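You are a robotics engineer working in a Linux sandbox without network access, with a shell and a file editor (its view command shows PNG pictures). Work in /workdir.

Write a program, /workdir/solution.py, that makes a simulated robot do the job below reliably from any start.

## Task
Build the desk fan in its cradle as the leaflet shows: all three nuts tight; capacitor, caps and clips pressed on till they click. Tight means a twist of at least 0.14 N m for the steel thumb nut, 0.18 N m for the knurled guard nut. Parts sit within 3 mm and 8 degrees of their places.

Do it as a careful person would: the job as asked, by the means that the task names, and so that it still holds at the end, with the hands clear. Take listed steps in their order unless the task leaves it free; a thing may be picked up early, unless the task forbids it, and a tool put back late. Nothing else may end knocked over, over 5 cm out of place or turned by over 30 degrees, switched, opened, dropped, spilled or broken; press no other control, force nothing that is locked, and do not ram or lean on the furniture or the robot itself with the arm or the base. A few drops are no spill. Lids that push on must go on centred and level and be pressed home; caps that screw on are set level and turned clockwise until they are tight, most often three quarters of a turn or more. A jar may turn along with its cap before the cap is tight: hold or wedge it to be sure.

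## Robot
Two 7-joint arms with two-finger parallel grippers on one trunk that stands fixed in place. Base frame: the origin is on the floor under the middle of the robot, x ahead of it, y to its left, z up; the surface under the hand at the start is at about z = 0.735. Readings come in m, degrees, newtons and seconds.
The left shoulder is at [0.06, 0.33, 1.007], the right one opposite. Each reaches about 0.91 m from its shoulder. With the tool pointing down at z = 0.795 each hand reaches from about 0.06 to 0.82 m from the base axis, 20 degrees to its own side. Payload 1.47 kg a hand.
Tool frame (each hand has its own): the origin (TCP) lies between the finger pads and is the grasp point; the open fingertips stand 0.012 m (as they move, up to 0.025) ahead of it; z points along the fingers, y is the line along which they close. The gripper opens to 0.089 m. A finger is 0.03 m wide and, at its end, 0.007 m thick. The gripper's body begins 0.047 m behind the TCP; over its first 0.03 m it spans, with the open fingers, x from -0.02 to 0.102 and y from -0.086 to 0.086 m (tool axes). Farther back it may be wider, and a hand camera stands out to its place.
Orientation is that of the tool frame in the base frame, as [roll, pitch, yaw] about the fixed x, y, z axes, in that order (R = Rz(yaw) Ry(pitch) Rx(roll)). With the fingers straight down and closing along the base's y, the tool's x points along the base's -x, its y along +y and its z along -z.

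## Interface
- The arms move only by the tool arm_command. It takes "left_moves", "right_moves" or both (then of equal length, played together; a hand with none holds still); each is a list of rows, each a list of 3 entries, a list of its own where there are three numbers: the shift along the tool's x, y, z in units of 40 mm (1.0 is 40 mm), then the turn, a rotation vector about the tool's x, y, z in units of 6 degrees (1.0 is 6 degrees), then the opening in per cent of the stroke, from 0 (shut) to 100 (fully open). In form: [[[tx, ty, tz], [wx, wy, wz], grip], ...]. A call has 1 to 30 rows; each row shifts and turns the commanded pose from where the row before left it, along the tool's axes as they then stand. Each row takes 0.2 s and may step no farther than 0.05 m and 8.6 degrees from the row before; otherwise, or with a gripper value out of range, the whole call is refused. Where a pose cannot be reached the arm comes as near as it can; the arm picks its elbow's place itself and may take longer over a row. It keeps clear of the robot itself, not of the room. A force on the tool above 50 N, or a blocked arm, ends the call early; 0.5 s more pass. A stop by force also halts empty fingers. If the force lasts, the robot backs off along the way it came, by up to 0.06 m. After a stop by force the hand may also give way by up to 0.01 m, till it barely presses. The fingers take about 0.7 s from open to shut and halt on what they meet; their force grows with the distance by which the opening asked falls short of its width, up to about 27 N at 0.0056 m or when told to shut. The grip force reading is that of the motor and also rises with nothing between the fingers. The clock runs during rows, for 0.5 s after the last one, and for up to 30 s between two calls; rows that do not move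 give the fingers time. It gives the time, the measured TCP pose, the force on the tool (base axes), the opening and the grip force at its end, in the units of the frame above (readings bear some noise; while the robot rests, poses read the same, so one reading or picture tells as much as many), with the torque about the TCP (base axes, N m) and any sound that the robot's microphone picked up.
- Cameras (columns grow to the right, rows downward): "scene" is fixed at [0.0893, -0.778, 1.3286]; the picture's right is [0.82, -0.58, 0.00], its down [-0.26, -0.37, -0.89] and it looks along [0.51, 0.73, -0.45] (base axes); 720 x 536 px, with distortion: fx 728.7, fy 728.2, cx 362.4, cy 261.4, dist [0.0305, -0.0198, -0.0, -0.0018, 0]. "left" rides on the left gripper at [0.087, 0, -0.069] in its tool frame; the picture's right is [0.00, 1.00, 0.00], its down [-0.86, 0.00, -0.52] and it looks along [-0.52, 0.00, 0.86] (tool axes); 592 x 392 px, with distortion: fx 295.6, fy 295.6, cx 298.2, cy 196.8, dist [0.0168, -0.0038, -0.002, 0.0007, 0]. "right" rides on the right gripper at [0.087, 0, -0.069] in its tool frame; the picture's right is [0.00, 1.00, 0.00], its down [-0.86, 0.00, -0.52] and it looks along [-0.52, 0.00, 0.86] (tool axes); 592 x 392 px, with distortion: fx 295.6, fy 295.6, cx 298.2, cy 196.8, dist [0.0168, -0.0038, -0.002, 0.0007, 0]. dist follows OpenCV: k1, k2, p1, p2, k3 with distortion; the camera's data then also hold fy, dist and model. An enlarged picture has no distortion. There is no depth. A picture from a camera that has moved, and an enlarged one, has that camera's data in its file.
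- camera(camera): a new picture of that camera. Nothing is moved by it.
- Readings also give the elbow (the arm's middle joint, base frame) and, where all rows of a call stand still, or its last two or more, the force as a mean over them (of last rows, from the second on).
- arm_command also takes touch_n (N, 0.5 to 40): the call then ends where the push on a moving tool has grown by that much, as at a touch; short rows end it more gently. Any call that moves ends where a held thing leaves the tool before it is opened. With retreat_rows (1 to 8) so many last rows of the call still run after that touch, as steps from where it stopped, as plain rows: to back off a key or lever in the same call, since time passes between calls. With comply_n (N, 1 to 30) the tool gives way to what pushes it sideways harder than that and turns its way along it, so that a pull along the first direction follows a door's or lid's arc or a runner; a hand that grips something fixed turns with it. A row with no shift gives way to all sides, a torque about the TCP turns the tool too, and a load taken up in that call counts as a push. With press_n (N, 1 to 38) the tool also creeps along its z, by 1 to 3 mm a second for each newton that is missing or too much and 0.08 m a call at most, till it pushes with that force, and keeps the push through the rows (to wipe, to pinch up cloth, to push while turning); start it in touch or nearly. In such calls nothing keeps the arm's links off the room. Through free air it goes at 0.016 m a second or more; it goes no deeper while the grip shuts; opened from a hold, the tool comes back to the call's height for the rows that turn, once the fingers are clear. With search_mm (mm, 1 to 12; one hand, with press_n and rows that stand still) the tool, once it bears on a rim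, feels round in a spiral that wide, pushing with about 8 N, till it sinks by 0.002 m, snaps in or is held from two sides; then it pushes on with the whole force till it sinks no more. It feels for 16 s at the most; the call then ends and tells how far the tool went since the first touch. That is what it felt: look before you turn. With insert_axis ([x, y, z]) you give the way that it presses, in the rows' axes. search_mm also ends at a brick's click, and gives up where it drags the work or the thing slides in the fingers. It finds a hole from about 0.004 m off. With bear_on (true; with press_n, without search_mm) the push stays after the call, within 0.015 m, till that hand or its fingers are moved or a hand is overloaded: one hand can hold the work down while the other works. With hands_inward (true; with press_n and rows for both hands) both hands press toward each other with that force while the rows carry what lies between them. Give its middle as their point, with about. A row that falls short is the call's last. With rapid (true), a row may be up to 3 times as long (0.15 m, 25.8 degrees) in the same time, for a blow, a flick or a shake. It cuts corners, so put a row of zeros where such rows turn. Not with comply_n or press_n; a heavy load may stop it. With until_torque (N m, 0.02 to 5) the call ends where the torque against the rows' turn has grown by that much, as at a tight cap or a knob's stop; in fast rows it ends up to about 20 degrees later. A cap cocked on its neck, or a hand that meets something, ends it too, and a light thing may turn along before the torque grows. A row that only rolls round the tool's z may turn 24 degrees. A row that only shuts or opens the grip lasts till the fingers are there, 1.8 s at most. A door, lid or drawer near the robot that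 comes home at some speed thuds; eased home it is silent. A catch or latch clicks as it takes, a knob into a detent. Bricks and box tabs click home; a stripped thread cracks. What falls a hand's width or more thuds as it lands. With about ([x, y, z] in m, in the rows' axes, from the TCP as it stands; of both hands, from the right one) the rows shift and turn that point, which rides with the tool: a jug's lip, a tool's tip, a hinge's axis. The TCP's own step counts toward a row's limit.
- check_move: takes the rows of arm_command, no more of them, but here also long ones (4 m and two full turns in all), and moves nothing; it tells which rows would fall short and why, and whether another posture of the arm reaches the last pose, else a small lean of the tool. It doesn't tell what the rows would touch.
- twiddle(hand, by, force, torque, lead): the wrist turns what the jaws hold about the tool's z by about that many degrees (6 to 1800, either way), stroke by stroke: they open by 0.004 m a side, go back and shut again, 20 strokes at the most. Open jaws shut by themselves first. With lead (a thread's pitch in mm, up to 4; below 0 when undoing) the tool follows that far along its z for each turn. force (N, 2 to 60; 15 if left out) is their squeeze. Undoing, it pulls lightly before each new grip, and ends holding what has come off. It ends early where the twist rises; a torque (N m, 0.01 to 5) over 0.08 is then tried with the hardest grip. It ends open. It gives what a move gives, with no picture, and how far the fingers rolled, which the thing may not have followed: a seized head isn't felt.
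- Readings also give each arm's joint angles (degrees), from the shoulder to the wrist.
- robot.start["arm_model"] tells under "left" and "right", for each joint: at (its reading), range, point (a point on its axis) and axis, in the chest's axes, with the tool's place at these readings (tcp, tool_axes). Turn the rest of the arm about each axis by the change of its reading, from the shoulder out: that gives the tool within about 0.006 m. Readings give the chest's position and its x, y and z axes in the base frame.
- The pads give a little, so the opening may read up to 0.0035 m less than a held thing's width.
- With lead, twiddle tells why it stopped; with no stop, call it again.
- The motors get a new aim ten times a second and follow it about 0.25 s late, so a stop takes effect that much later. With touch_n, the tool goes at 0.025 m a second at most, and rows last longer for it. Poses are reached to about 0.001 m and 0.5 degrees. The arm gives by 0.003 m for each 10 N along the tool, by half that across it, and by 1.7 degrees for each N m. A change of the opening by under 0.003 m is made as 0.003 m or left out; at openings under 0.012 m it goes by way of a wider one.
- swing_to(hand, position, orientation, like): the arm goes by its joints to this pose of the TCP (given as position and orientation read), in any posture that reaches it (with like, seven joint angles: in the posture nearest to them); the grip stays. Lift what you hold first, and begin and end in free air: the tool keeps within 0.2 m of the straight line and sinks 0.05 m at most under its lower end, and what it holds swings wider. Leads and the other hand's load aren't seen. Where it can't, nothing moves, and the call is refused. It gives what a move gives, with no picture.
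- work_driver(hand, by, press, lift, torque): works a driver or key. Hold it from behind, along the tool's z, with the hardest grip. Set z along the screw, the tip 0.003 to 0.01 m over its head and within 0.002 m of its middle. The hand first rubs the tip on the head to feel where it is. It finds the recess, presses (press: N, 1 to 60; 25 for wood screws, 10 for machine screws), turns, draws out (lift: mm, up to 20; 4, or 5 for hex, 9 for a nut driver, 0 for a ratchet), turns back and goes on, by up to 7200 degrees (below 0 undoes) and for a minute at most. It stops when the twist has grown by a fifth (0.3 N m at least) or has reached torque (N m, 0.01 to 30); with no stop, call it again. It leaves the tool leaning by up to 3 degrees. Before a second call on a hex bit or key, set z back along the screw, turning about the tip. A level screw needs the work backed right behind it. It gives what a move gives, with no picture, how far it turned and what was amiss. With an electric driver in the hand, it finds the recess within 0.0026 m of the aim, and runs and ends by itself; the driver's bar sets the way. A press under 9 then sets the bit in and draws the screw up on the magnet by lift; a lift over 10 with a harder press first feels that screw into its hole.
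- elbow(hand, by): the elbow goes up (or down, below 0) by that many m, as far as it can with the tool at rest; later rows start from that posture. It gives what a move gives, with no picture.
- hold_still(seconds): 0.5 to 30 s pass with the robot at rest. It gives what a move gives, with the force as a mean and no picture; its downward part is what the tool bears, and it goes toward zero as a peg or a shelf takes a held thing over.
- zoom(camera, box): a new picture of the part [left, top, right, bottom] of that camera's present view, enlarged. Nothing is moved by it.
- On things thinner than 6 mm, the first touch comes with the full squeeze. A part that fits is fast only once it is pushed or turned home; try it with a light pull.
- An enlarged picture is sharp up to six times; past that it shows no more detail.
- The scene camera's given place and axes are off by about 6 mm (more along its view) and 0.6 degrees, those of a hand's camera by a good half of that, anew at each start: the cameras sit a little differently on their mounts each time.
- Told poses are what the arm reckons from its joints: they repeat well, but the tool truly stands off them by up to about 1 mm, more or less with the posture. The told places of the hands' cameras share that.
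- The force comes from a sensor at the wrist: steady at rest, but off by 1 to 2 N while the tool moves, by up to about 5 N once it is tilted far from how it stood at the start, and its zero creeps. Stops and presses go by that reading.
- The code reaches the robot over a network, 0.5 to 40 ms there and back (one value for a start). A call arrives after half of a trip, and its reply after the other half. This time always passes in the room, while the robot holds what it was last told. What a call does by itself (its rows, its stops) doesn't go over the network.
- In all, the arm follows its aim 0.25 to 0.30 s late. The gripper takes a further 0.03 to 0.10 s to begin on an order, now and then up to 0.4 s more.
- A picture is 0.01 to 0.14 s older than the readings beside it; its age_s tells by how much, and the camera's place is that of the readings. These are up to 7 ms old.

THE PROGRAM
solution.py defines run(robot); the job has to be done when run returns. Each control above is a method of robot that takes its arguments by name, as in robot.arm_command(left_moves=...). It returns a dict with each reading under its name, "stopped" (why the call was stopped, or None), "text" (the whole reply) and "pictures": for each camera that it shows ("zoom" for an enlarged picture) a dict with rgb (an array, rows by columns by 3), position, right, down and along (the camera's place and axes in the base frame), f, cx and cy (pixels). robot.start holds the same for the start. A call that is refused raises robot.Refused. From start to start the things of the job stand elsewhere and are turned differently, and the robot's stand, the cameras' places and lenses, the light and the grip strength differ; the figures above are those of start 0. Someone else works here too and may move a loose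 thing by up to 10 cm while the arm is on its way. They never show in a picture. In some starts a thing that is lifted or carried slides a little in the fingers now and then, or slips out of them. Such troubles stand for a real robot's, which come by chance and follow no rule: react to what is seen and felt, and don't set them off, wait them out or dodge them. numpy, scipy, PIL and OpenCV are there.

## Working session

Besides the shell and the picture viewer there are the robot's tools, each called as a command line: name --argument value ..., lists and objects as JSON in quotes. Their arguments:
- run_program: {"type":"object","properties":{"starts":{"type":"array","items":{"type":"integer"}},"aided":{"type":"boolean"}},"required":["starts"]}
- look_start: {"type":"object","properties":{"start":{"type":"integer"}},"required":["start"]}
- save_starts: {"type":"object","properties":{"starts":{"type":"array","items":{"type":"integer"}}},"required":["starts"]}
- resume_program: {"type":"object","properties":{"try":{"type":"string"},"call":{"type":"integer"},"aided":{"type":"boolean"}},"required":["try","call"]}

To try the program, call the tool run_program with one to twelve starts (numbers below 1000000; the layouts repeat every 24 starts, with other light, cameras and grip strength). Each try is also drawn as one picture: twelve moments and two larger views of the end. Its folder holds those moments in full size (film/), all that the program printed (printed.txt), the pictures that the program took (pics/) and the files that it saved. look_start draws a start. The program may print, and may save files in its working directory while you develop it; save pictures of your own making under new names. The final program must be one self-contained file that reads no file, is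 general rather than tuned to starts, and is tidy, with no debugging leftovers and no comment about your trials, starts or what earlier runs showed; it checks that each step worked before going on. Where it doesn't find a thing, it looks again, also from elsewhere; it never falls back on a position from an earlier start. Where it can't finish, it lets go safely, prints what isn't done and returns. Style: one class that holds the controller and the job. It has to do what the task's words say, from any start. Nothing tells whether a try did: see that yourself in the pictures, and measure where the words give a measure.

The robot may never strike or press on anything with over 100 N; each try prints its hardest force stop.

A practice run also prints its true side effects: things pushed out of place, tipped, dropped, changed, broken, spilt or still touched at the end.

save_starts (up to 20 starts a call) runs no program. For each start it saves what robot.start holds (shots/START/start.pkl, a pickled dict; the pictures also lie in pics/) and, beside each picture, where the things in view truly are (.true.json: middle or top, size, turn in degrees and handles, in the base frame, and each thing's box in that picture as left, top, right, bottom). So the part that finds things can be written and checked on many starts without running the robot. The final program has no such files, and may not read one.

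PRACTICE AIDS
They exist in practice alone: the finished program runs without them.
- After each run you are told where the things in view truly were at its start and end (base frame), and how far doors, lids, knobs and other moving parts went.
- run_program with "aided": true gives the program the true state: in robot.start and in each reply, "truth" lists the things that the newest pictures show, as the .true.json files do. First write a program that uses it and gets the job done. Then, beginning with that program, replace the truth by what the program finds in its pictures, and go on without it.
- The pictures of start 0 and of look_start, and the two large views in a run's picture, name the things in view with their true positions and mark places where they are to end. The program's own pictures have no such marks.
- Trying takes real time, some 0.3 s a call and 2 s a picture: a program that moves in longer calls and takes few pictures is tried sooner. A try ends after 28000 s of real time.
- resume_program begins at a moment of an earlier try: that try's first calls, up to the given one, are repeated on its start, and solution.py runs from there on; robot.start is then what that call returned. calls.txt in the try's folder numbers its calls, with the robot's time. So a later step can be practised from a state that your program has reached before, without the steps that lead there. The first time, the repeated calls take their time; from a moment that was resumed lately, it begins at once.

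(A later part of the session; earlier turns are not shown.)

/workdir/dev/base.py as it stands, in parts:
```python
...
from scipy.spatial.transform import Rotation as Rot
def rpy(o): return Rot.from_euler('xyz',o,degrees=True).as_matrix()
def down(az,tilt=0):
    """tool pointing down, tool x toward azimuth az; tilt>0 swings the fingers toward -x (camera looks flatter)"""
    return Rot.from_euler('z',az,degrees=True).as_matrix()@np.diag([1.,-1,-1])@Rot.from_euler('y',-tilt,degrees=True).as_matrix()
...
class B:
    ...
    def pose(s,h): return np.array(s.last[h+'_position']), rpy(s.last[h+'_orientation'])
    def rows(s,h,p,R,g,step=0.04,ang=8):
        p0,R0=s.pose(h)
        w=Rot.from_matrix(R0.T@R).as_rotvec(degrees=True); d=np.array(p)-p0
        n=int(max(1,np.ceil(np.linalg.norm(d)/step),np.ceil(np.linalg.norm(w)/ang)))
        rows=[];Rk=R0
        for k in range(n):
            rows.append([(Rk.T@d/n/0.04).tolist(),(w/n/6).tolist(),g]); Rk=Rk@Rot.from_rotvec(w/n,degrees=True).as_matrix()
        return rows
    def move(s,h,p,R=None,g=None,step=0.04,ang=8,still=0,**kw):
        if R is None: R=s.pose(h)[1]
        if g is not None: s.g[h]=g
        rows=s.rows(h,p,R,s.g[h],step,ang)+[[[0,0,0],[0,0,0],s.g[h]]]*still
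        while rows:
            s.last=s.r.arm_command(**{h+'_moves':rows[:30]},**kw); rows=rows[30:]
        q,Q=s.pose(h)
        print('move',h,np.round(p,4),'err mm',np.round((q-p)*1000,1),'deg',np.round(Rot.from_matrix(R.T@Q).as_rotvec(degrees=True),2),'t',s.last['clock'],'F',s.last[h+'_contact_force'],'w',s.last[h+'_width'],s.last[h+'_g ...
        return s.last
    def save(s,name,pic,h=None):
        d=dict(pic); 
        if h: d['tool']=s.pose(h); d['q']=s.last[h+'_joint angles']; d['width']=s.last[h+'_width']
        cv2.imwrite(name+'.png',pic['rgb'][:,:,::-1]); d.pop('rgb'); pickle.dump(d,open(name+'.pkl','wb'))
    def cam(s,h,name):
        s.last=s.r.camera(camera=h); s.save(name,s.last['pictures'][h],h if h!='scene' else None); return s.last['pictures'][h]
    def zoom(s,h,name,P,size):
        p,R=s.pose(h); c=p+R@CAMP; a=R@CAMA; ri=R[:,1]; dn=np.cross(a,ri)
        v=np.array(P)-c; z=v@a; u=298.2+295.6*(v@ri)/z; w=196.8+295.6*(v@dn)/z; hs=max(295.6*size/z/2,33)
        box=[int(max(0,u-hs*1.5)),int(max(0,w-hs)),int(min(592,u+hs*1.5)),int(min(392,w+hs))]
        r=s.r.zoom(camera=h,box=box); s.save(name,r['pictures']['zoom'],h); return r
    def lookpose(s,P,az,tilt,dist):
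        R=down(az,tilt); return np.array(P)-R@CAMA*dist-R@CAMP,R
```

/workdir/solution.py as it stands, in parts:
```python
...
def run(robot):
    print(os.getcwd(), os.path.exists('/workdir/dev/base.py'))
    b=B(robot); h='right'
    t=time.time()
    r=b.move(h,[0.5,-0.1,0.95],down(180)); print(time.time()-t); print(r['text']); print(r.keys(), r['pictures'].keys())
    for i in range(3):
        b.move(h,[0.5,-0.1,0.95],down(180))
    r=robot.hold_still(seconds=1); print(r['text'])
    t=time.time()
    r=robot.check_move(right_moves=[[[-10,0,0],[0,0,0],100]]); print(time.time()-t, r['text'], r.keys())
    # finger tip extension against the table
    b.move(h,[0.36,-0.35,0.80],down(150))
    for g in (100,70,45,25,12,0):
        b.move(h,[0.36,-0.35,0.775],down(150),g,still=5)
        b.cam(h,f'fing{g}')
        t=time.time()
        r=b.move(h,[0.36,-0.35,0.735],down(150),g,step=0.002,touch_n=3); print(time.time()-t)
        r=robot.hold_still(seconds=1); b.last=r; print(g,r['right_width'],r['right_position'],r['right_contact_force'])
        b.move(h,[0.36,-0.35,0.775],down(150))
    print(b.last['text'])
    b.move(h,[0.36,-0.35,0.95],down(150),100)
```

```bash
cd /workdir; d=$(ls -d runs/* | tail -1); cut -c1-260 $d/printed.txt; ls $d
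```

```text
/workdir/runs/004_start0 True
move right [ 0.5  -0.1   0.95] err mm [-0.1 -0.4 -0.1] deg [ 0.   0.1 -0.1] t 1.2 F [-0.1, 0.0, 0.3] w 0.0887 0.1 None [25.6, 6.0, 2.0, 112.6, -0.2, 61.5, -152.3]
0.5295388698577881
clock: 1.2
left_position: [0.4542, 0.2547, 1.0149]
left_orientation: [-179.8, -0.1, -179.8]
left_contact_force: [0.0, 0.0, -0.1]
left_ft_torque: [0.0, -0.01, 0.0]
left_width: 0.0887
left_gripper_force: 0.0
left_joint angles: [73.4, -26.7, -52.9, 123.3, -21.6, 74.6, -150.2]
left_elbow: [0.071, 0.441, 1.283]
right_position: [0.4999, -0.1004, 0.9499]
right_orientation: [-180.0, -0.1, -179.9]
right_contact_force: [-0.1, 0.0, 0.3]
right_ft_torque: [0.01, 0.0, 0.0]
right_width: 0.0887
right_gripper_force: 0.1
right_joint angles: [25.6, 6.0, 2.0, 112.6, -0.2, 61.5, -152.3]
right_elbow: [0.1342, -0.292, 1.2931]
right joints allow a turn about the tool's z of: [330.0, -20.0]
chest position: [0.0001, -0.0, 1.007]
chest axes: [[1.0, 0.0, -0.0001], [0.0, 1.0, 0.0], [0.0001, 0.0, 1.0]]
dict_keys(['stopped', 'text', 'clock', 'left_position', 'left_orientation', 'left_contact_force', 'left_ft_torque', 'left_width', 'left_gripper_force', 'left_joint angles', 'left_elbow', 'right_position', 'right_orientation', 'right_contact_force', 'right_ft_t
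move right [ 0.5  -0.1   0.95] err mm [ 0.4  0.4 -0.1] deg [ 0. -0. -0.] t 2.0 F [-0.2, -0.4, -0.2] w 0.0887 0.1 None [25.7, 6.1, 2.0, 112.5, -0.3, 61.4, -152.2]
move right [ 0.5  -0.1   0.95] err mm [-0.2 -0.7 -0.1] deg [ 0. -0. -0.] t 2.8 F [-0.5, -0.3, -0.1] w 0.0887 0.2 None [25.6, 5.9, 2.0, 112.8, -0.2, 61.3, -152.3]
move right [ 0.5  -0.1   0.95] err mm [-0.3  0.9  0. ] deg [ 0. -0. -0.] t 3.5 F [-0.2, -0.3, 0.1] w 0.0887 0.1 None [25.7, 6.0, 2.1, 112.7, -0.3, 61.4, -152.1]
clock: 5.1
left_position: [0.4541, 0.2547, 1.015]
left_orientation: [-179.8, -0.1, -179.8]
left_contact_force: [-0.2, 0.0, 0.0]
left_mean force: [-0.08, -0.08, 0.02]
left_ft_torque: [-0.01, -0.03, 0.0]
left_width: 0.0887
left_gripper_force: 0.1
left_joint angles: [73.4, -26.6, -53.0, 123.3, -21.6, 74.6, -150.2]
left_elbow: [0.071, 0.441, 1.283]
right_position: [0.4997, -0.0992, 0.95]
right_orientation: [-180.0, 0.0, -180.0]
right_contact_force: [-0.1, -0.4, 0.0]
right_mean force: [-0.2, -0.28, 0.04]
right_ft_torque: [0.07, -0.01, -0.01]
right_width: 0.0887
right_gripper_force: 0.1
right_joint angles: [25.7, 6.0, 2.1, 112.7, -0.3, 61.3, -152.1]
right_elbow: [0.1339, -0.2919, 1.2931]
chest position: [0.0001, -0.0, 1.007]
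chest axes: [[1.0, 0.0, 0.0], [0.0, 1.0, 0.0], [0.0, 0.0, 1.0]]
0.5986554622650146 right hand would fall short: row 1 (row 1: the arm is stretched; short by 0.182 m and 0.0 degrees; no clear posture reaches the last pose from here) dict_keys(['stopped', 'text', 'right hand would fall short', 'pictures'])
move right [ 0.36 -0.35  0.8 ] err mm [-0.6 -0.5 -0.2] deg [-0.3  0.2  0.2] t 7.5 F [-0.1, -0.3, 0.3] w 0.0887 0.1 None [8.3, -13.2, -13.6, 162.8, -5.5, 30.1, -150.1]
move right [ 0.36  -0.35   0.775] err mm [0.2 0.3 0. ] deg [ 0.4 -0.4  0.1] t 9.2 F [0.1, 0.0, 0.1] w 0.0887 0.1 None [8.8, -7.3, -13.5, 163.4, -5.4, 23.6, -149.5]
Traceback (most recent call last):
  File "solution.py", line 56, in run
    b.cam(h,f'fing{g}')
    ~~~~~^^^^^^^^^^^^^^
  File "solution.py", line 34, in cam
    s.last=s.r.camera(camera=h); s.save(name,s.last['pictures'][h],h if h!='scene' else None); return s.last['pictures'][h]
                                 ~~~~~~^^^^^^^^^^^^^^^^^^^^^^^^^^^^^^^^^^^^^^^^^^^^^^^^^^^^^^
  File "solution.py", line 31, in save
    if h: d['tool']=s.pose(h); d['q']=s.last[h+'_joint angles']; d['width']=s.last[h+'_width']
                    ~~~~~~^^^
  File "solution.py", line 11, in pose
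    def pose(s,h): return np.array(s.last[h+'_position']), rpy(s.last[h+'_orientation'])
                                   ~~~~~~^^^^^^^^^^^^^^^
KeyError: 'right_position'
calls.txt
film
film.png
pics
printed.txt
solution.py
```

```bash
cd /workdir; python3 - <<'E'
s=open('dev/base.py').read()
s=s.replace("s.n=0","s.n=0; s.cmd={h:s.pose(h) for h in ('left','right')}")
s=s.replace("        p0,R0=s.pose(h)\n","        p0,R0=s.cmd[h]\n")
s=s.replace("if R is None: R=s.pose(h)[1]","if R is None: R=s.cmd[h][1]")
s=s.replace("        q,Q=s.pose(h)\n","        q,Q=s.pose(h); s.cmd[h]=(q,Q) if s.last['stopped'] or np.linalg.norm(q-p)>0.004 else (np.array(p,float),R)\n")
s=s.replace("s.last=s.r.camera(camera=h); s.save(name,s.last['pictures'][h],h if h!='scene' else None); return s.last['pictures'][h]","r=s.r.camera(camera=h); s.save(name,r['pictures'][h],h if h!='scene' else None); return r['pictures'][h]")
s=s.replace("def rpy(o)","_log=open('log.txt','w',buffering=1)\ndef print(*a): _log.write(' '.join(str(x) for x in a)+'\\n')\ndef rpy(o)")
open('dev/base.py','w').write(s)
E
cat dev/base.py > solution.py; cat >> solution.py <<'E'
def run(robot):
    b=B(robot); h='right'
    b.move(h,[0.5,-0.1,0.95],down(180))
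    for i in range(2):
        b.move(h,[0.5,-0.1,0.95],down(180))
    b.move(h,[0.45,-0.35,0.80],down(150))
    for g in (100,70,45,25,12,0):
        b.move(h,[0.45,-0.35,0.775],down(150),g,still=5)
        t=time.time()
        b.cam(h,f'fing{g}'); print('cam',time.time()-t)
        t=time.time()
        r=b.move(h,[0.45,-0.35,0.735],down(150),g,step=0.002,touch_n=3); print(time.time()-t)
        if g==100: print(r['text'])
        r=robot.hold_still(seconds=1); b.last=r; print('TOUCH',g,r['right_width'],r['right_position'],r['right_contact_force'])
        b.move(h,[0.45,-0.35,0.775],down(150))
    b.move(h,[0.45,-0.35,0.95],down(150),100)
    # close looks
    for name,P,sz in [('stator',[0.409,-0.156,0.753],0.09),('bell',[0.644,-0.093,0.754],0.09),('cradle',[0.63,0.04,0.77],0.13),('fguard',[0.75,-0.229,0.754],0.2),('cap',[0.709,0.004,0.743],0.05)]:
        for k,(az,tilt,d) in enumerate([(170,-31,0.26),(150,10,0.30)]):
            p,R=b.lookpose(P,az,tilt,d); b.move(h,p,R); 
            t=time.time(); b.zoom(h,f'{name}{k}',P,sz); print('zoom',time.time()-t)
E
```

```text
(no output)
```

run_program --starts '[0]'

```text
start 0: the program ran to its end; ended at 73 s after 55 calls; force stops 0; side effects: none; picture: runs/005_start0/film.png
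truly, at the start (base frame, m): bronze bush middle [0.345, 0.213, 0.741], turned 150.0 degrees; oil wick ring middle [0.541, -0.021, 0.739], turned 175.0 degrees; motor stator middle [0.409, -0.156, 0.753], turned 39.0 degrees; motor rotor middle [0.702, 0.096, 0.795], turned -148.0 degrees; thrust collar middle [0.762, 0.054, 0.74], turned 48.0 degrees; spacer sleeve middle [0.52, 0.049, 0.741], turned -14.0 degrees; spacer sleeve middle [0.558, -0.291, 0.741], turned 50.0 degrees; motor end bell middle [0.644, -0.093, 0.754], turned 175.0 degrees; rear fan guard middle [0.76, 0.298, 0.757], turned -90.0 degrees; fan propeller middle [0.585, 0.335, 0.744], turned -90.0 degrees; front fan guard middle [0.75, -0.229, 0.754], turned 0.0 degrees; steel thumb nut middle [0.605, 0.149, 0.741], turned -62.0 degrees; steel thumb nut middle [0.784, 0.004, 0.741], turned 4.0 degrees; motor capacitor middle [0.709, 0.004, 0.743], turned -63.0 degrees; knurled guard nut middle [0.547, 0.234, 0.74], turned -88.0 degrees; spinner cap middle [0.52, 0.131, 0.742], turned -53.0 degrees
truly, at the end (base frame, m): bronze bush middle [0.345, 0.213, 0.741], turned 150.0 degrees; oil wick ring middle [0.541, -0.021, 0.739], turned 175.0 degrees; motor stator middle [0.409, -0.156, 0.753], turned 39.0 degrees; motor rotor middle [0.702, 0.096, 0.795], turned -148.0 degrees; thrust collar middle [0.762, 0.054, 0.74], turned 48.0 degrees; spacer sleeve middle [0.52, 0.049, 0.741], turned -14.0 degrees; spacer sleeve middle [0.558, -0.291, 0.741], turned 50.0 degrees; motor end bell middle [0.644, -0.093, 0.754], turned 175.0 degrees; rear fan guard middle [0.76, 0.298, 0.757], turned -90.0 degrees; fan propeller middle [0.585, 0.335, 0.744], turned -90.0 degrees; front fan guard middle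 [0.75, -0.229, 0.754], turned 0.0 degrees; steel thumb nut middle [0.605, 0.149, 0.741], turned -62.0 degrees; steel thumb nut middle [0.784, 0.004, 0.741], turned 4.0 degrees; motor capacitor middle [0.709, 0.004, 0.743], turned -63.0 degrees; knurled guard nut middle [0.547, 0.234, 0.74], turned -88.0 degrees; spinner cap middle [0.52, 0.131, 0.742], turned -53.0 degrees
```

```bash
cd /workdir; d=$(ls -d runs/* | tail -1); cut -c1-230 $d/log.txt | grep -v '^left'; cat > dev/mont.py <<'E'
import sys,cv2,numpy as np
cols=int(sys.argv[1]); w=int(sys.argv[2]); fs=sys.argv[3:]
ims=[]
for f in fs:
    im=cv2.imread(f); im=cv2.resize(im,(w,int(im.shape[0]*w/im.shape[1])),interpolation=cv2.INTER_AREA if im.shape[1]>w else cv2.INTER_CUBIC)
    cv2.putText(im,f.split('/')[-1][:-4],(4,16),0,0.5,(255,0,255),1,cv2.LINE_AA); ims.append(im)
h=max(i.shape[0] for i in ims); rows=-(-len(ims)//cols)
O=np.zeros((rows*h,cols*w,3),np.uint8)
for k,im in enumerate(ims): O[k//cols*h:k//cols*h+im.shape[0],k%cols*w:k%cols*w+w]=im
cv2.imwrite('/tmp/m.png',O)
E
python3 dev/mont.py 3 640 $d/{stator,bell,cradle,fguard,cap}?.png $d/fing{100,12}.png
```

```text
move right [ 0.5  -0.1   0.95] err mm [0.5 0.2 0.4] deg [ 0.   0.1 -0. ] t 1.2 F [0.0, 0.0, 0.5] w 0.0887 0.1 None [25.6, 6.1, 2.0, 112.4, -0.2, 61.5, -152.3]
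move right [ 0.5  -0.1   0.95] err mm [0.  0.  0.1] deg [ 0. -0. -0.] t 2.0 F [-0.4, -0.2, 0.0] w 0.0887 0.0 None [25.7, 6.0, 2.0, 112.6, -0.2, 61.4, -152.2]
move right [ 0.5  -0.1   0.95] err mm [0.  0.1 0.2] deg [ 0. -0. -0.] t 2.7 F [-0.4, -0.3, -0.1] w 0.0887 0.2 None [25.7, 6.0, 2.0, 112.6, -0.2, 61.4, -152.2]
move right [ 0.45 -0.35  0.8 ] err mm [0.4 0.2 1. ] deg [ 0.  -0.1  0. ] t 5.7 F [-0.3, 0.0, 0.2] w 0.0887 0.0 None [9.4, 2.9, -12.2, 145.2, 1.1, 31.9, -153.6]
move right [ 0.45  -0.35   0.775] err mm [ 0.9 -0.1  1.1] deg [ 0.  -0.1  0. ] t 7.5 F [-0.3, -0.2, 0.2] w 0.0887 0.1 None [9.1, 7.3, -11.6, 145.4, 3.1, 27.3, -155.2]
cam 0.47222375869750977
move right [ 0.45  -0.35   0.735] err mm [ 0.5  0.3 12.4] deg [ 0.  -0.1  0. ] t 11.4 F [0.0, -0.2, 0.0] w 0.0887 0.4 stopped in row 17 (right hand): the force on the tool changed by as much as was asked; the commanded pose now li
1.4073617458343506
clock: 11.4
right_position: [0.4505, -0.3497, 0.7474]
right_orientation: [-180.0, 0.1, 150.0]
right_contact_force: [0.0, -0.2, 0.0]
right_ft_torque: [0.03, 0.0, 0.0]
right_width: 0.0887
right_gripper_force: 0.4
right_joint angles: [8.1, 12.6, -10.1, 145.5, 5.7, 22.2, -157.1]
right_elbow: [0.1738, -0.3231, 1.2821]
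right joints allow a turn about the tool's z of: [360.0, -20.0]
chest position: [0.0001, -0.0, 1.007]
chest axes: [[1.0, 0.0, 0.0], [0.0, 1.0, 0.0], [0.0, 0.0, 1.0]]
stopped in row 17 (right hand): the force on the tool changed by as much as was asked; the commanded pose now lies on the row's line, as far along as the tool got
TOUCH 100 0.0887 [0.4505, -0.3497, 0.7474] [0.0, -0.2, 0.0]
move right [ 0.45  -0.35   0.775] err mm [-0.3  0.2 -0.6] deg [ 0.  -0.2 -0. ] t 13.7 F [-0.2, -0.1, 0.0] w 0.0887 0.0 None [8.7, 7.4, -11.1, 145.8, 3.0, 26.8, -155.1]
move right [ 0.45  -0.35   0.775] err mm [ 0.1 -0.1 -0.3] deg [-0.   0.1  0. ] t 16.7 F [-0.2, -0.2, 0.1] w 0.0619 0.2 None [8.5, 7.5, -11.1, 145.5, 3.3, 27.3, -155.4]
cam 0.7783446311950684
move right [ 0.45  -0.35   0.735] err mm [-0.4 -0.7 20.8] deg [-0.   0.1  0. ] t 19.7 F [0.2, -0.6, 0.4] w 0.0619 0.2 stopped in row 12 (right hand): the force on the tool changed by as much as was asked; the commanded pose now li
1.0473692417144775
TOUCH 70 0.0619 [0.4496, -0.3507, 0.7558] [0.1, -0.6, 0.4]
move right [ 0.45  -0.35   0.775] err mm [-0.1  0.6 -0.2] deg [-0.   0.1  0. ] t 22.0 F [-0.1, -0.3, 0.2] w 0.0619 0.0 None [8.2, 7.4, -10.7, 145.5, 3.1, 27.2, -155.2]
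move right [ 0.45  -0.35   0.775] err mm [ 0.1  0.6 -0.1] deg [-0.   0.1  0. ] t 24.1 F [-0.2, -0.2, 0.1] w 0.0401 0.1 None [8.2, 7.4, -10.7, 145.5, 3.1, 27.3, -155.2]
cam 0.5165755748748779
move right [ 0.45  -0.35   0.735] err mm [ 0.4  0.5 24.3] deg [-0.   0.1  0. ] t 26.8 F [-0.2, -0.2, 0.5] w 0.0401 0.0 stopped in row 11 (right hand): the force on the tool changed by as much as was asked; the commanded pose now l
0.8742423057556152
TOUCH 45 0.0401 [0.4504, -0.3496, 0.7593] [-0.2, 0.0, 0.5]
move right [ 0.45  -0.35   0.775] err mm [-1.  -0.5 -0.3] deg [ 0.  -0.  -0.1] t 29.1 F [0.0, -0.1, -0.2] w 0.0401 0.1 None [7.9, 7.3, -10.5, 145.7, 3.0, 27.1, -155.3]
move right [ 0.45  -0.35   0.775] err mm [-0.8 -0.5 -0.2] deg [ 0.  -0.  -0.1] t 31.1 F [0.3, -0.2, -0.1] w 0.022 0.0 None [7.9, 7.3, -10.5, 145.7, 3.0, 27.1, -155.3]
cam 0.5273728370666504
move right [ 0.45  -0.35   0.735] err mm [ 0.1  0.  25.2] deg [ 0.  -0.  -0.1] t 33.6 F [-0.2, -0.2, 0.5] w 0.022 0.1 stopped in row 10 (right hand): the force on the tool changed by as much as was asked; the commanded pose now li
0.8322608470916748
TOUCH 25 0.022 [0.45, -0.35, 0.7602] [-0.2, -0.2, 0.5]
move right [ 0.45  -0.35   0.775] err mm [-0.4 -0.1 -0.2] deg [ 0.  -0.  -0.1] t 35.9 F [-0.1, -0.4, 0.2] w 0.022 0.1 None [7.7, 7.4, -10.3, 145.6, 3.0, 27.2, -155.2]
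move right [ 0.45  -0.35   0.775] err mm [-0.2 -0.1 -0.1] deg [ 0.  -0.  -0.1] t 37.9 F [-0.1, -0.4, -0.1] w 0.0108 0.0 None [7.6, 7.4, -10.3, 145.6, 3.0, 27.2, -155.2]
cam 0.563817024230957
move right [ 0.45  -0.35   0.735] err mm [-0.1  0.2 25.2] deg [ 0.  -0.  -0.1] t 40.5 F [-0.1, 0.1, 0.7] w 0.0108 0.0 stopped in row 10 (right hand): the force on the tool changed by as much as was asked; the commanded pose now li
0.8576467037200928
TOUCH 12 0.0108 [0.4499, -0.3499, 0.7603] [0.0, 0.1, 0.4]
move right [ 0.45  -0.35   0.775] err mm [-0.6  0.  -0.3] deg [ 0.  -0.  -0.1] t 42.8 F [-0.1, -0.3, 0.2] w 0.0108 0.0 None [7.4, 7.4, -10.0, 145.6, 2.9, 27.1, -155.2]
move right [ 0.45  -0.35   0.775] err mm [-0.4  0.  -0.2] deg [-0.  -0.   0.4] t 44.7 F [-0.3, -0.6, 0.1] w 0.0 21.9 None [7.4, 7.4, -10.0, 145.6, 2.9, 27.1, -154.7]
cam 0.5592331886291504
move right [ 0.45  -0.35   0.735] err mm [ 0.1  0.1 24.5] deg [-0.  -0.   0.4] t 47.5 F [-0.1, -0.1, 0.2] w 0.0 22.3 stopped in row 11 (right hand): the force on the tool changed by as much as was asked; the commanded pose now lie
0.9991867542266846
TOUCH 0 0.0 [0.4501, -0.3499, 0.7595] [-0.2, -0.1, 0.5]
move right [ 0.45  -0.35   0.775] err mm [-0.8 -0.9 -0.5] deg [ 0.  -0.  -0.1] t 49.8 F [-0.1, 0.0, -0.1] w 0.0 21.3 None [7.1, 7.3, -9.8, 145.7, 2.8, 27.1, -155.2]
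move right [ 0.45 -0.35  0.95] err mm [-0.4 -0.2 -0.4] deg [-0.1 -0.3 -0. ] t 51.4 F [0.2, -0.1, 0.0] w 0.0887 0.1 None [7.0, -14.5, -9.4, 134.9, -2.8, 59.1, -150.6]
move right [ 0.4472 -0.1627  0.909 ] err mm [-1.5 -0.1 -0.4] deg [ 0.4  -0.   -0.17] t 52.9 F [0.2, -0.6, 0.2] w 0.0887 0.0 None [16.6, 16.6, -0.4, 105.5, 12.8, 86.5, -158.2]
zoom 0.8087060451507568
move right [ 0.3229 -0.1063  0.9264] err mm [-1.5 -1.6 -0.8] deg [-0.1  0.1  0. ] t 54.7 F [0.1, -0.5, 0.6] w 0.0887 0.1 None [26.3, -25.5, 18.5, 148.6, -2.1, 52.7, -105.5]
zoom 0.5101027488708496
move right [ 0.6822 -0.0997  0.91  ] err mm [-56.5  -0.7   2.9] deg [-0.5  -6.07  2.88] t 58.0 F [0.2, -0.7, -0.2] w 0.0887 0.1 None [15.0, 63.9, 8.0, 26.6, 5.7, 111.1, -146.0]
zoom 0.7811853885650635
move right [ 0.5579 -0.0433  0.9274] err mm [ 1.  -0.4 -0.9] deg [-0.22  0.1  -0.1 ] t 60.5 F [-0.2, -0.3, 0.3] w 0.0887 0.0 None [31.0, 18.6, 2.1, 101.2, -11.4, 55.9, -111.2]
zoom 0.5466310977935791
move right [0.6682 0.0333 0.926 ] err mm [-45.4 -33.   -0.5] deg [ -1.55 -16.94   8.34] t 62.0 F [-0.1, -0.4, 0.3] w 0.0887 0.0 None [24.6, 59.9, 8.3, 31.4, 1.9, 99.6, -131.9]
zoom 0.4990417957305908
move right [0.5439 0.0897 0.9434] err mm [ 0.5 -1.  -0.2] deg [-0.08 -0.    0.1 ] t 64.3 F [0.1, -0.3, 0.3] w 0.0887 0.1 None [42.1, 32.8, 2.7, 76.8, -11.9, 68.1, -101.4]
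zoom 0.7531299591064453
move right [ 0.7882 -0.2357  0.91  ] err mm [-119.4  157.3   16.7] deg [ -1.84 -19.6    9.68] t 67.0 F [-0.2, -0.8, -0.2] w 0.0887 0.1 None [18.9, 66.0, 6.7, 19.8, 0.0, 103.8, -137.9]
zoom 0.5957913398742676
move right [ 0.6639 -0.1793  0.9274] err mm [-0.2  1.  -0.4] deg [0.02 0.1  0.1 ] t 69.4 F [0.0, -0.1, -0.1] w 0.0887 0.0 None [17.7, 26.3, -1.6, 90.5, -7.7, 56.6, -129.8]
zoom 0.7624754905700684
move right [ 0.7472 -0.0027  0.899 ] err mm [ -49.2 -101.5   15.9] deg [ -2.04 -24.03  11.53] t 70.9 F [-0.3, -0.6, 0.4] w 0.0887 0.1 None [17.3, 63.6, 4.3, 26.3, -0.8, 96.4, -138.9]
zoom 0.4558908939361572
move right [0.6229 0.0537 0.9164] err mm [ 0.8 -1.5 -0.3] deg [0.22 0.1  0.1 ] t 73.4 F [-0.1, -0.1, 0.3] w 0.0887 0.0 None [36.5, 43.2, 0.9, 64.4, -10.5, 69.0, -109.2]
zoom 0.4871344566345215
```

View /tmp/m.png

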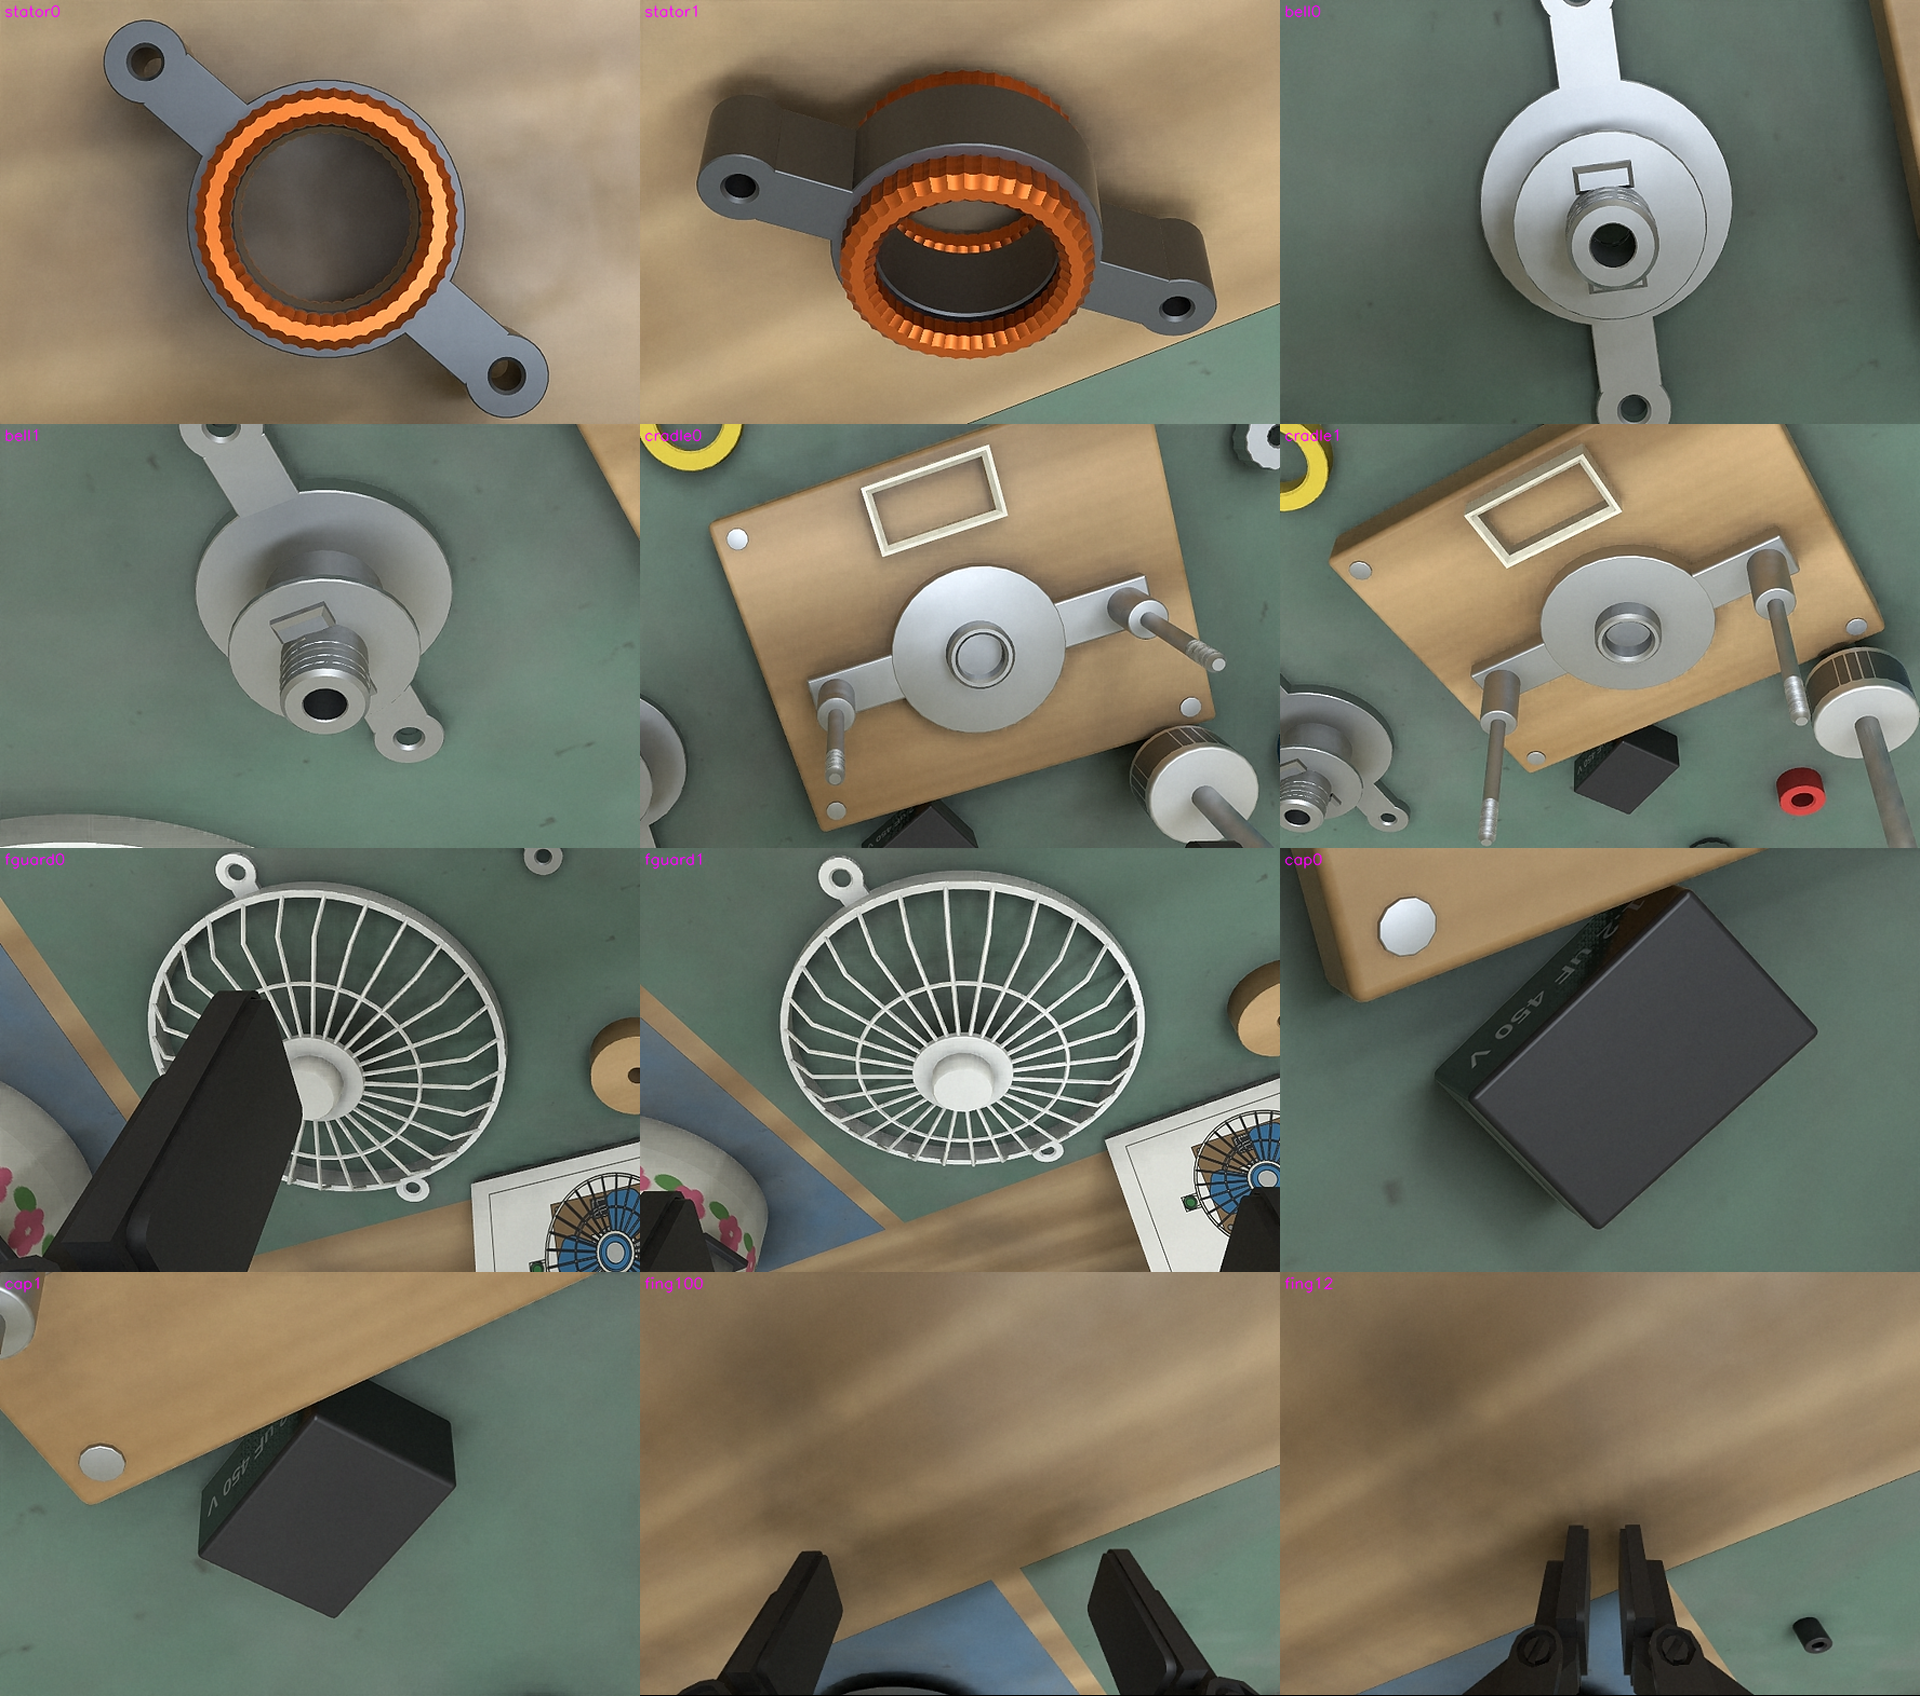

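```bash
cd /workdir; cat >> dev/base.py <<'E'
SH={'left':np.array([0.06,0.33,1.007]),'right':np.array([0.06,-0.33,1.007])}
def stretch(h,p,R):
    v=np.array(p)-0.247*R[:,2]-SH[h]; a=v@R[:,2]; r=np.linalg.norm(v-a*R[:,2])
    return np.hypot(a,r-0.076)
def radial(h,p): return np.degrees(np.arctan2(p[1]-SH[h][1],p[0]-SH[h][0]))
def wrap(a): return (a+180)%360-180
def swing(z):
    ax=np.cross([0,0,-1.],z); n=np.linalg.norm(ax)
    return ax/n*np.arctan2(n,-z[2]) if n>1e-9 else np.zeros(3)
def split(R):
    s=swing(R[:,2]); x=Rot.from_rotvec(-s).apply(R[:,0]); return s,np.degrees(np.arctan2(x[1],x[0]))
def go(s,h,p,R,g=None,step=0.04,ang=8,still=1,**kw):
    if g is not None: s.g[h]=g
    p=np.array(p,float); p0,R0=s.cmd[h]; s0,a0=split(R0); s1,a1=split(R)
    q7=s.last[h+'_joint angles'][6]*(1 if h=='left' else -1)
    t0=q7+wrap(a0-radial(h,p0-0.247*R0[:,2])-q7); t1=wrap(a1-radial(h,p-0.247*R[:,2]))
    da=t1-t0+radial(h,p-0.247*R[:,2])-radial(h,p0-0.247*R0[:,2])
    n=int(max(1,np.ceil(np.linalg.norm(p-p0)/step),np.ceil(np.hypot(da,np.degrees(np.linalg.norm(s1-s0)))/ang*1.1)))
    rows=[];pk,Rk=p0,R0
    for k in range(1,n+1):
        t=k/n; pn=p0+(p-p0)*t; Rn=Rot.from_rotvec(s0+(s1-s0)*t).as_matrix()@down(a0+da*t)
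        rows.append([(Rk.T@(pn-pk)/0.04).tolist(),(Rot.from_matrix(Rk.T@Rn).as_rotvec(degrees=True)/6).tolist(),s.g[h]]); pk,Rk=pn,Rn
    rows+=[[[0,0,0],[0,0,0],s.g[h]]]*still
    while rows:
        s.last=s.r.arm_command(**{h+'_moves':rows[:30]},**kw); rows=rows[30:]
    q,Q=s.pose(h); s.cmd[h]=(q,Q) if s.last['stopped'] or np.linalg.norm(q-p)>0.004 else (p,R)
    print('go',h,np.round(p,3),'turn',round(t1),'str',round(stretch(h,p,R),3),'err',np.round((q-p)*1000,1),np.round(Rot.from_matrix(R.T@Q).as_rotvec(degrees=True),1),s.last['stopped'],s.last[h+'_joint angles'])
B.go=go
E
cat dev/base.py > solution.py; cat >> solution.py <<'E'
def run(robot):
    b=B(robot)
    T={}
    for t in robot.start['truth']: T.setdefault(t['name'],t)
    print(T.keys())
    park={'left':[0.36,0.42,1.05],'right':[0.36,-0.42,1.05]}
    for h in park: b.go(h,park[h],down(-90 if h=='left' else 90))
    def views(h,name,P,size,specs):
        k=0
        for turn,tilt,d in specs:
            for dd in (0,0.02,0.04,0.06,0.08,0.1,0.13,0.16,0.2):
                p,R=b.lookpose(P,radial(h,P)+turn,tilt,d+dd)
                low=min((p+R@np.array(c))[2] for c in [(0,0,0.025),(0.11,0,-0.045),(0.12,0,-0.08)])
                if low>0.865 and stretch(h,p,R)<0.635 and (p+R@np.array([0.11,0,-0.07]))[0]<0.85 and np.hypot(*(p-SH[h])[:2])>0.2: break
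            else:
                print('skip',name,turn,tilt); continue
            b.go(h,p,R); b.zoom(h,f'{name}_{h[0]}{k}',P,size); k+=1
    std=[(0,-31,0.22),(70,5,0.22),(-70,25,0.25),(-150,25,0.25)]
    C=[0.58,0.04,0.77]
    for h in ('right','left'):
        sg=1 if h=='right' else -1
        views(h,'cradle',C,0.16,[(150*sg,0,0.22),(150*sg,25,0.3),(90*sg,0,0.22),(0,-31,0.22),(0,-31,0.35),(0,-5,0.22),(-90*sg,0,0.22),(-150*sg,0,0.22),(-150*sg,20,0.35)])
        for name,t in T.items():
            P=t['centre']
            if (P[1]<0.06)==(h=='right'):
                views(h,name.replace(' ','_'),P,max(t['size'])*1.1+0.01,std)
        if h=='right':
            views(h,'far',[0.72,-0.02,0.74],0.16,std)
        else:
            views(h,'far',[0.72,0.08,0.74],0.16,std)
            r=robot.camera(camera='scene'); b.save('scene',r['pictures']['scene'])
        b.go(h,park[h],down(-90 if h=='left' else 90))
E
```

```text
(no output)
```

run_program --starts '[1]' --aided true

```text
start 1: the program ran to its end; ended at 293 s after 150 calls; force stops 0; side effects: none; picture: runs/006_start1/film.png
truly, at the start (base frame, m): bronze bush middle [0.375, 0.213, 0.741], turned 148.0 degrees; oil wick ring middle [0.581, 0.149, 0.739], turned 138.0 degrees; motor stator middle [0.491, -0.073, 0.753], turned 168.0 degrees; motor rotor middle [0.703, 0.093, 0.795], turned -63.0 degrees; thrust collar middle [0.382, 0.07, 0.74], turned -2.0 degrees; spacer sleeve middle [0.513, 0.116, 0.741], turned -130.0 degrees; spacer sleeve middle [0.497, -0.356, 0.741], turned 162.0 degrees; motor end bell middle [0.437, -0.208, 0.754], turned -47.0 degrees; rear fan guard middle [0.694, 0.306, 0.757], turned -93.0 degrees; fan propeller middle [0.488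, 0.301, 0.744], turned 76.0 degrees; front fan guard middle [0.674, -0.243, 0.754], turned 4.0 degrees; steel thumb nut middle [0.486, 0.048, 0.741], turned 168.0 degrees; steel thumb nut middle [0.499, -0.303, 0.741], turned 68.0 degrees; motor capacitor middle [0.663, -0.081, 0.743], turned -114.0 degrees; knurled guard nut middle [0.502, 0.168, 0.74], turned 128.0 degrees; spinner cap middle [0.714, 0.157, 0.742], turned 117.0 degrees
truly, at the end (base frame, m): bronze bush middle [0.375, 0.213, 0.741], turned 148.0 degrees; oil wick ring middle [0.581, 0.149, 0.739], turned 138.0 degrees; motor stator middle [0.491, -0.073, 0.753], turned 168.0 degrees; motor rotor middle [0.703, 0.093, 0.795], turned -63.0 degrees; thrust collar middle [0.382, 0.07, 0.74], turned -2.0 degrees; spacer sleeve middle [0.513, 0.116, 0.741], turned -130.0 degrees; spacer sleeve middle [0.497, -0.356, 0.741], turned 162.0 degrees; motor end bell middle [0.437, -0.208, 0.754], turned -47.0 degrees; rear fan guard middle [0.694, 0.306, 0.757], turned -93.0 degrees; fan propeller middle [0.488, 0.301, 0.744], turned 76.0 degrees; front fan guard middle [0.674, -0.243, 0.754], turned 4.0 degrees; steel thumb nut middle [0.486, 0.048, 0.741], turned 168.0 degrees; steel thumb nut middle [0.499, -0.303, 0.741], turned 68.0 degrees; motor capacitor middle [0.663, -0.081, 0.743], turned -114.0 degrees; knurled guard nut middle [0.502, 0.168, 0.74], turned 128.0 degrees; spinner cap middle [0.714, 0.157, 0.742], turned 117.0 degrees
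```

```bash
cd /workdir; d=$(ls -d runs/* | tail -1); grep -c . $d/log.txt; grep skip $d/log.txt; python3 - $d/log.txt <<'E'
import sys,re
for l in open(sys.argv[1]):
    m=re.search(r'err \[(.*?)\] \[(.*?)\]',l)
    if m and (max(abs(float(x)) for x in m[1].split())>2 or max(abs(float(x)) for x in m[2].split())>0.8): print(l[:200].strip())
E
python3 dev/mont.py 4 500 $d/cradle_*.png $d/far*0.png
```

```text
87
skip front_fan_guard -70 25
skip steel_thumb_nut -70 25
skip motor_capacitor -70 25
skip far 70 5
skip far -70 25
skip motor_rotor 70 5
skip motor_rotor -70 25
skip rear_fan_guard -70 25
skip spinner_cap 70 5
skip spinner_cap -70 25
skip far 70 5
skip far -70 25
go left [ 0.583 -0.017  0.897] turn -48 str 0.634 err [12.8 60.8  2.4] [ -3.5   7.4 -38.1] None [175.3, -72.0, -91.0, 66.5, -80.3, 111.7, 9.9]
go left [ 0.328 -0.087  0.898] turn -43 str 0.513 err [23.7 40.1  2.4] [ -2.1   5.7 -28.2] None [175.3, -58.7, -89.6, 103.6, -62.6, 102.1, 16.5]
go left [ 0.499 -0.033  0.888] turn -48 str 0.575 err [ 9.6 31.8  0.5] [ -1.5   4.5 -22.9] None [175.5, -68.4, -92.6, 81.8, -74.4, 110.1, 3.5]
go left [0.502 0.002 0.898] turn -46 str 0.562 err [ 4.3 13.5  1. ] [-0.5  2.  -7.6] None [175.3, -72.2, -87.0, 80.6, -78.1, 118.1, -6.8]
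```

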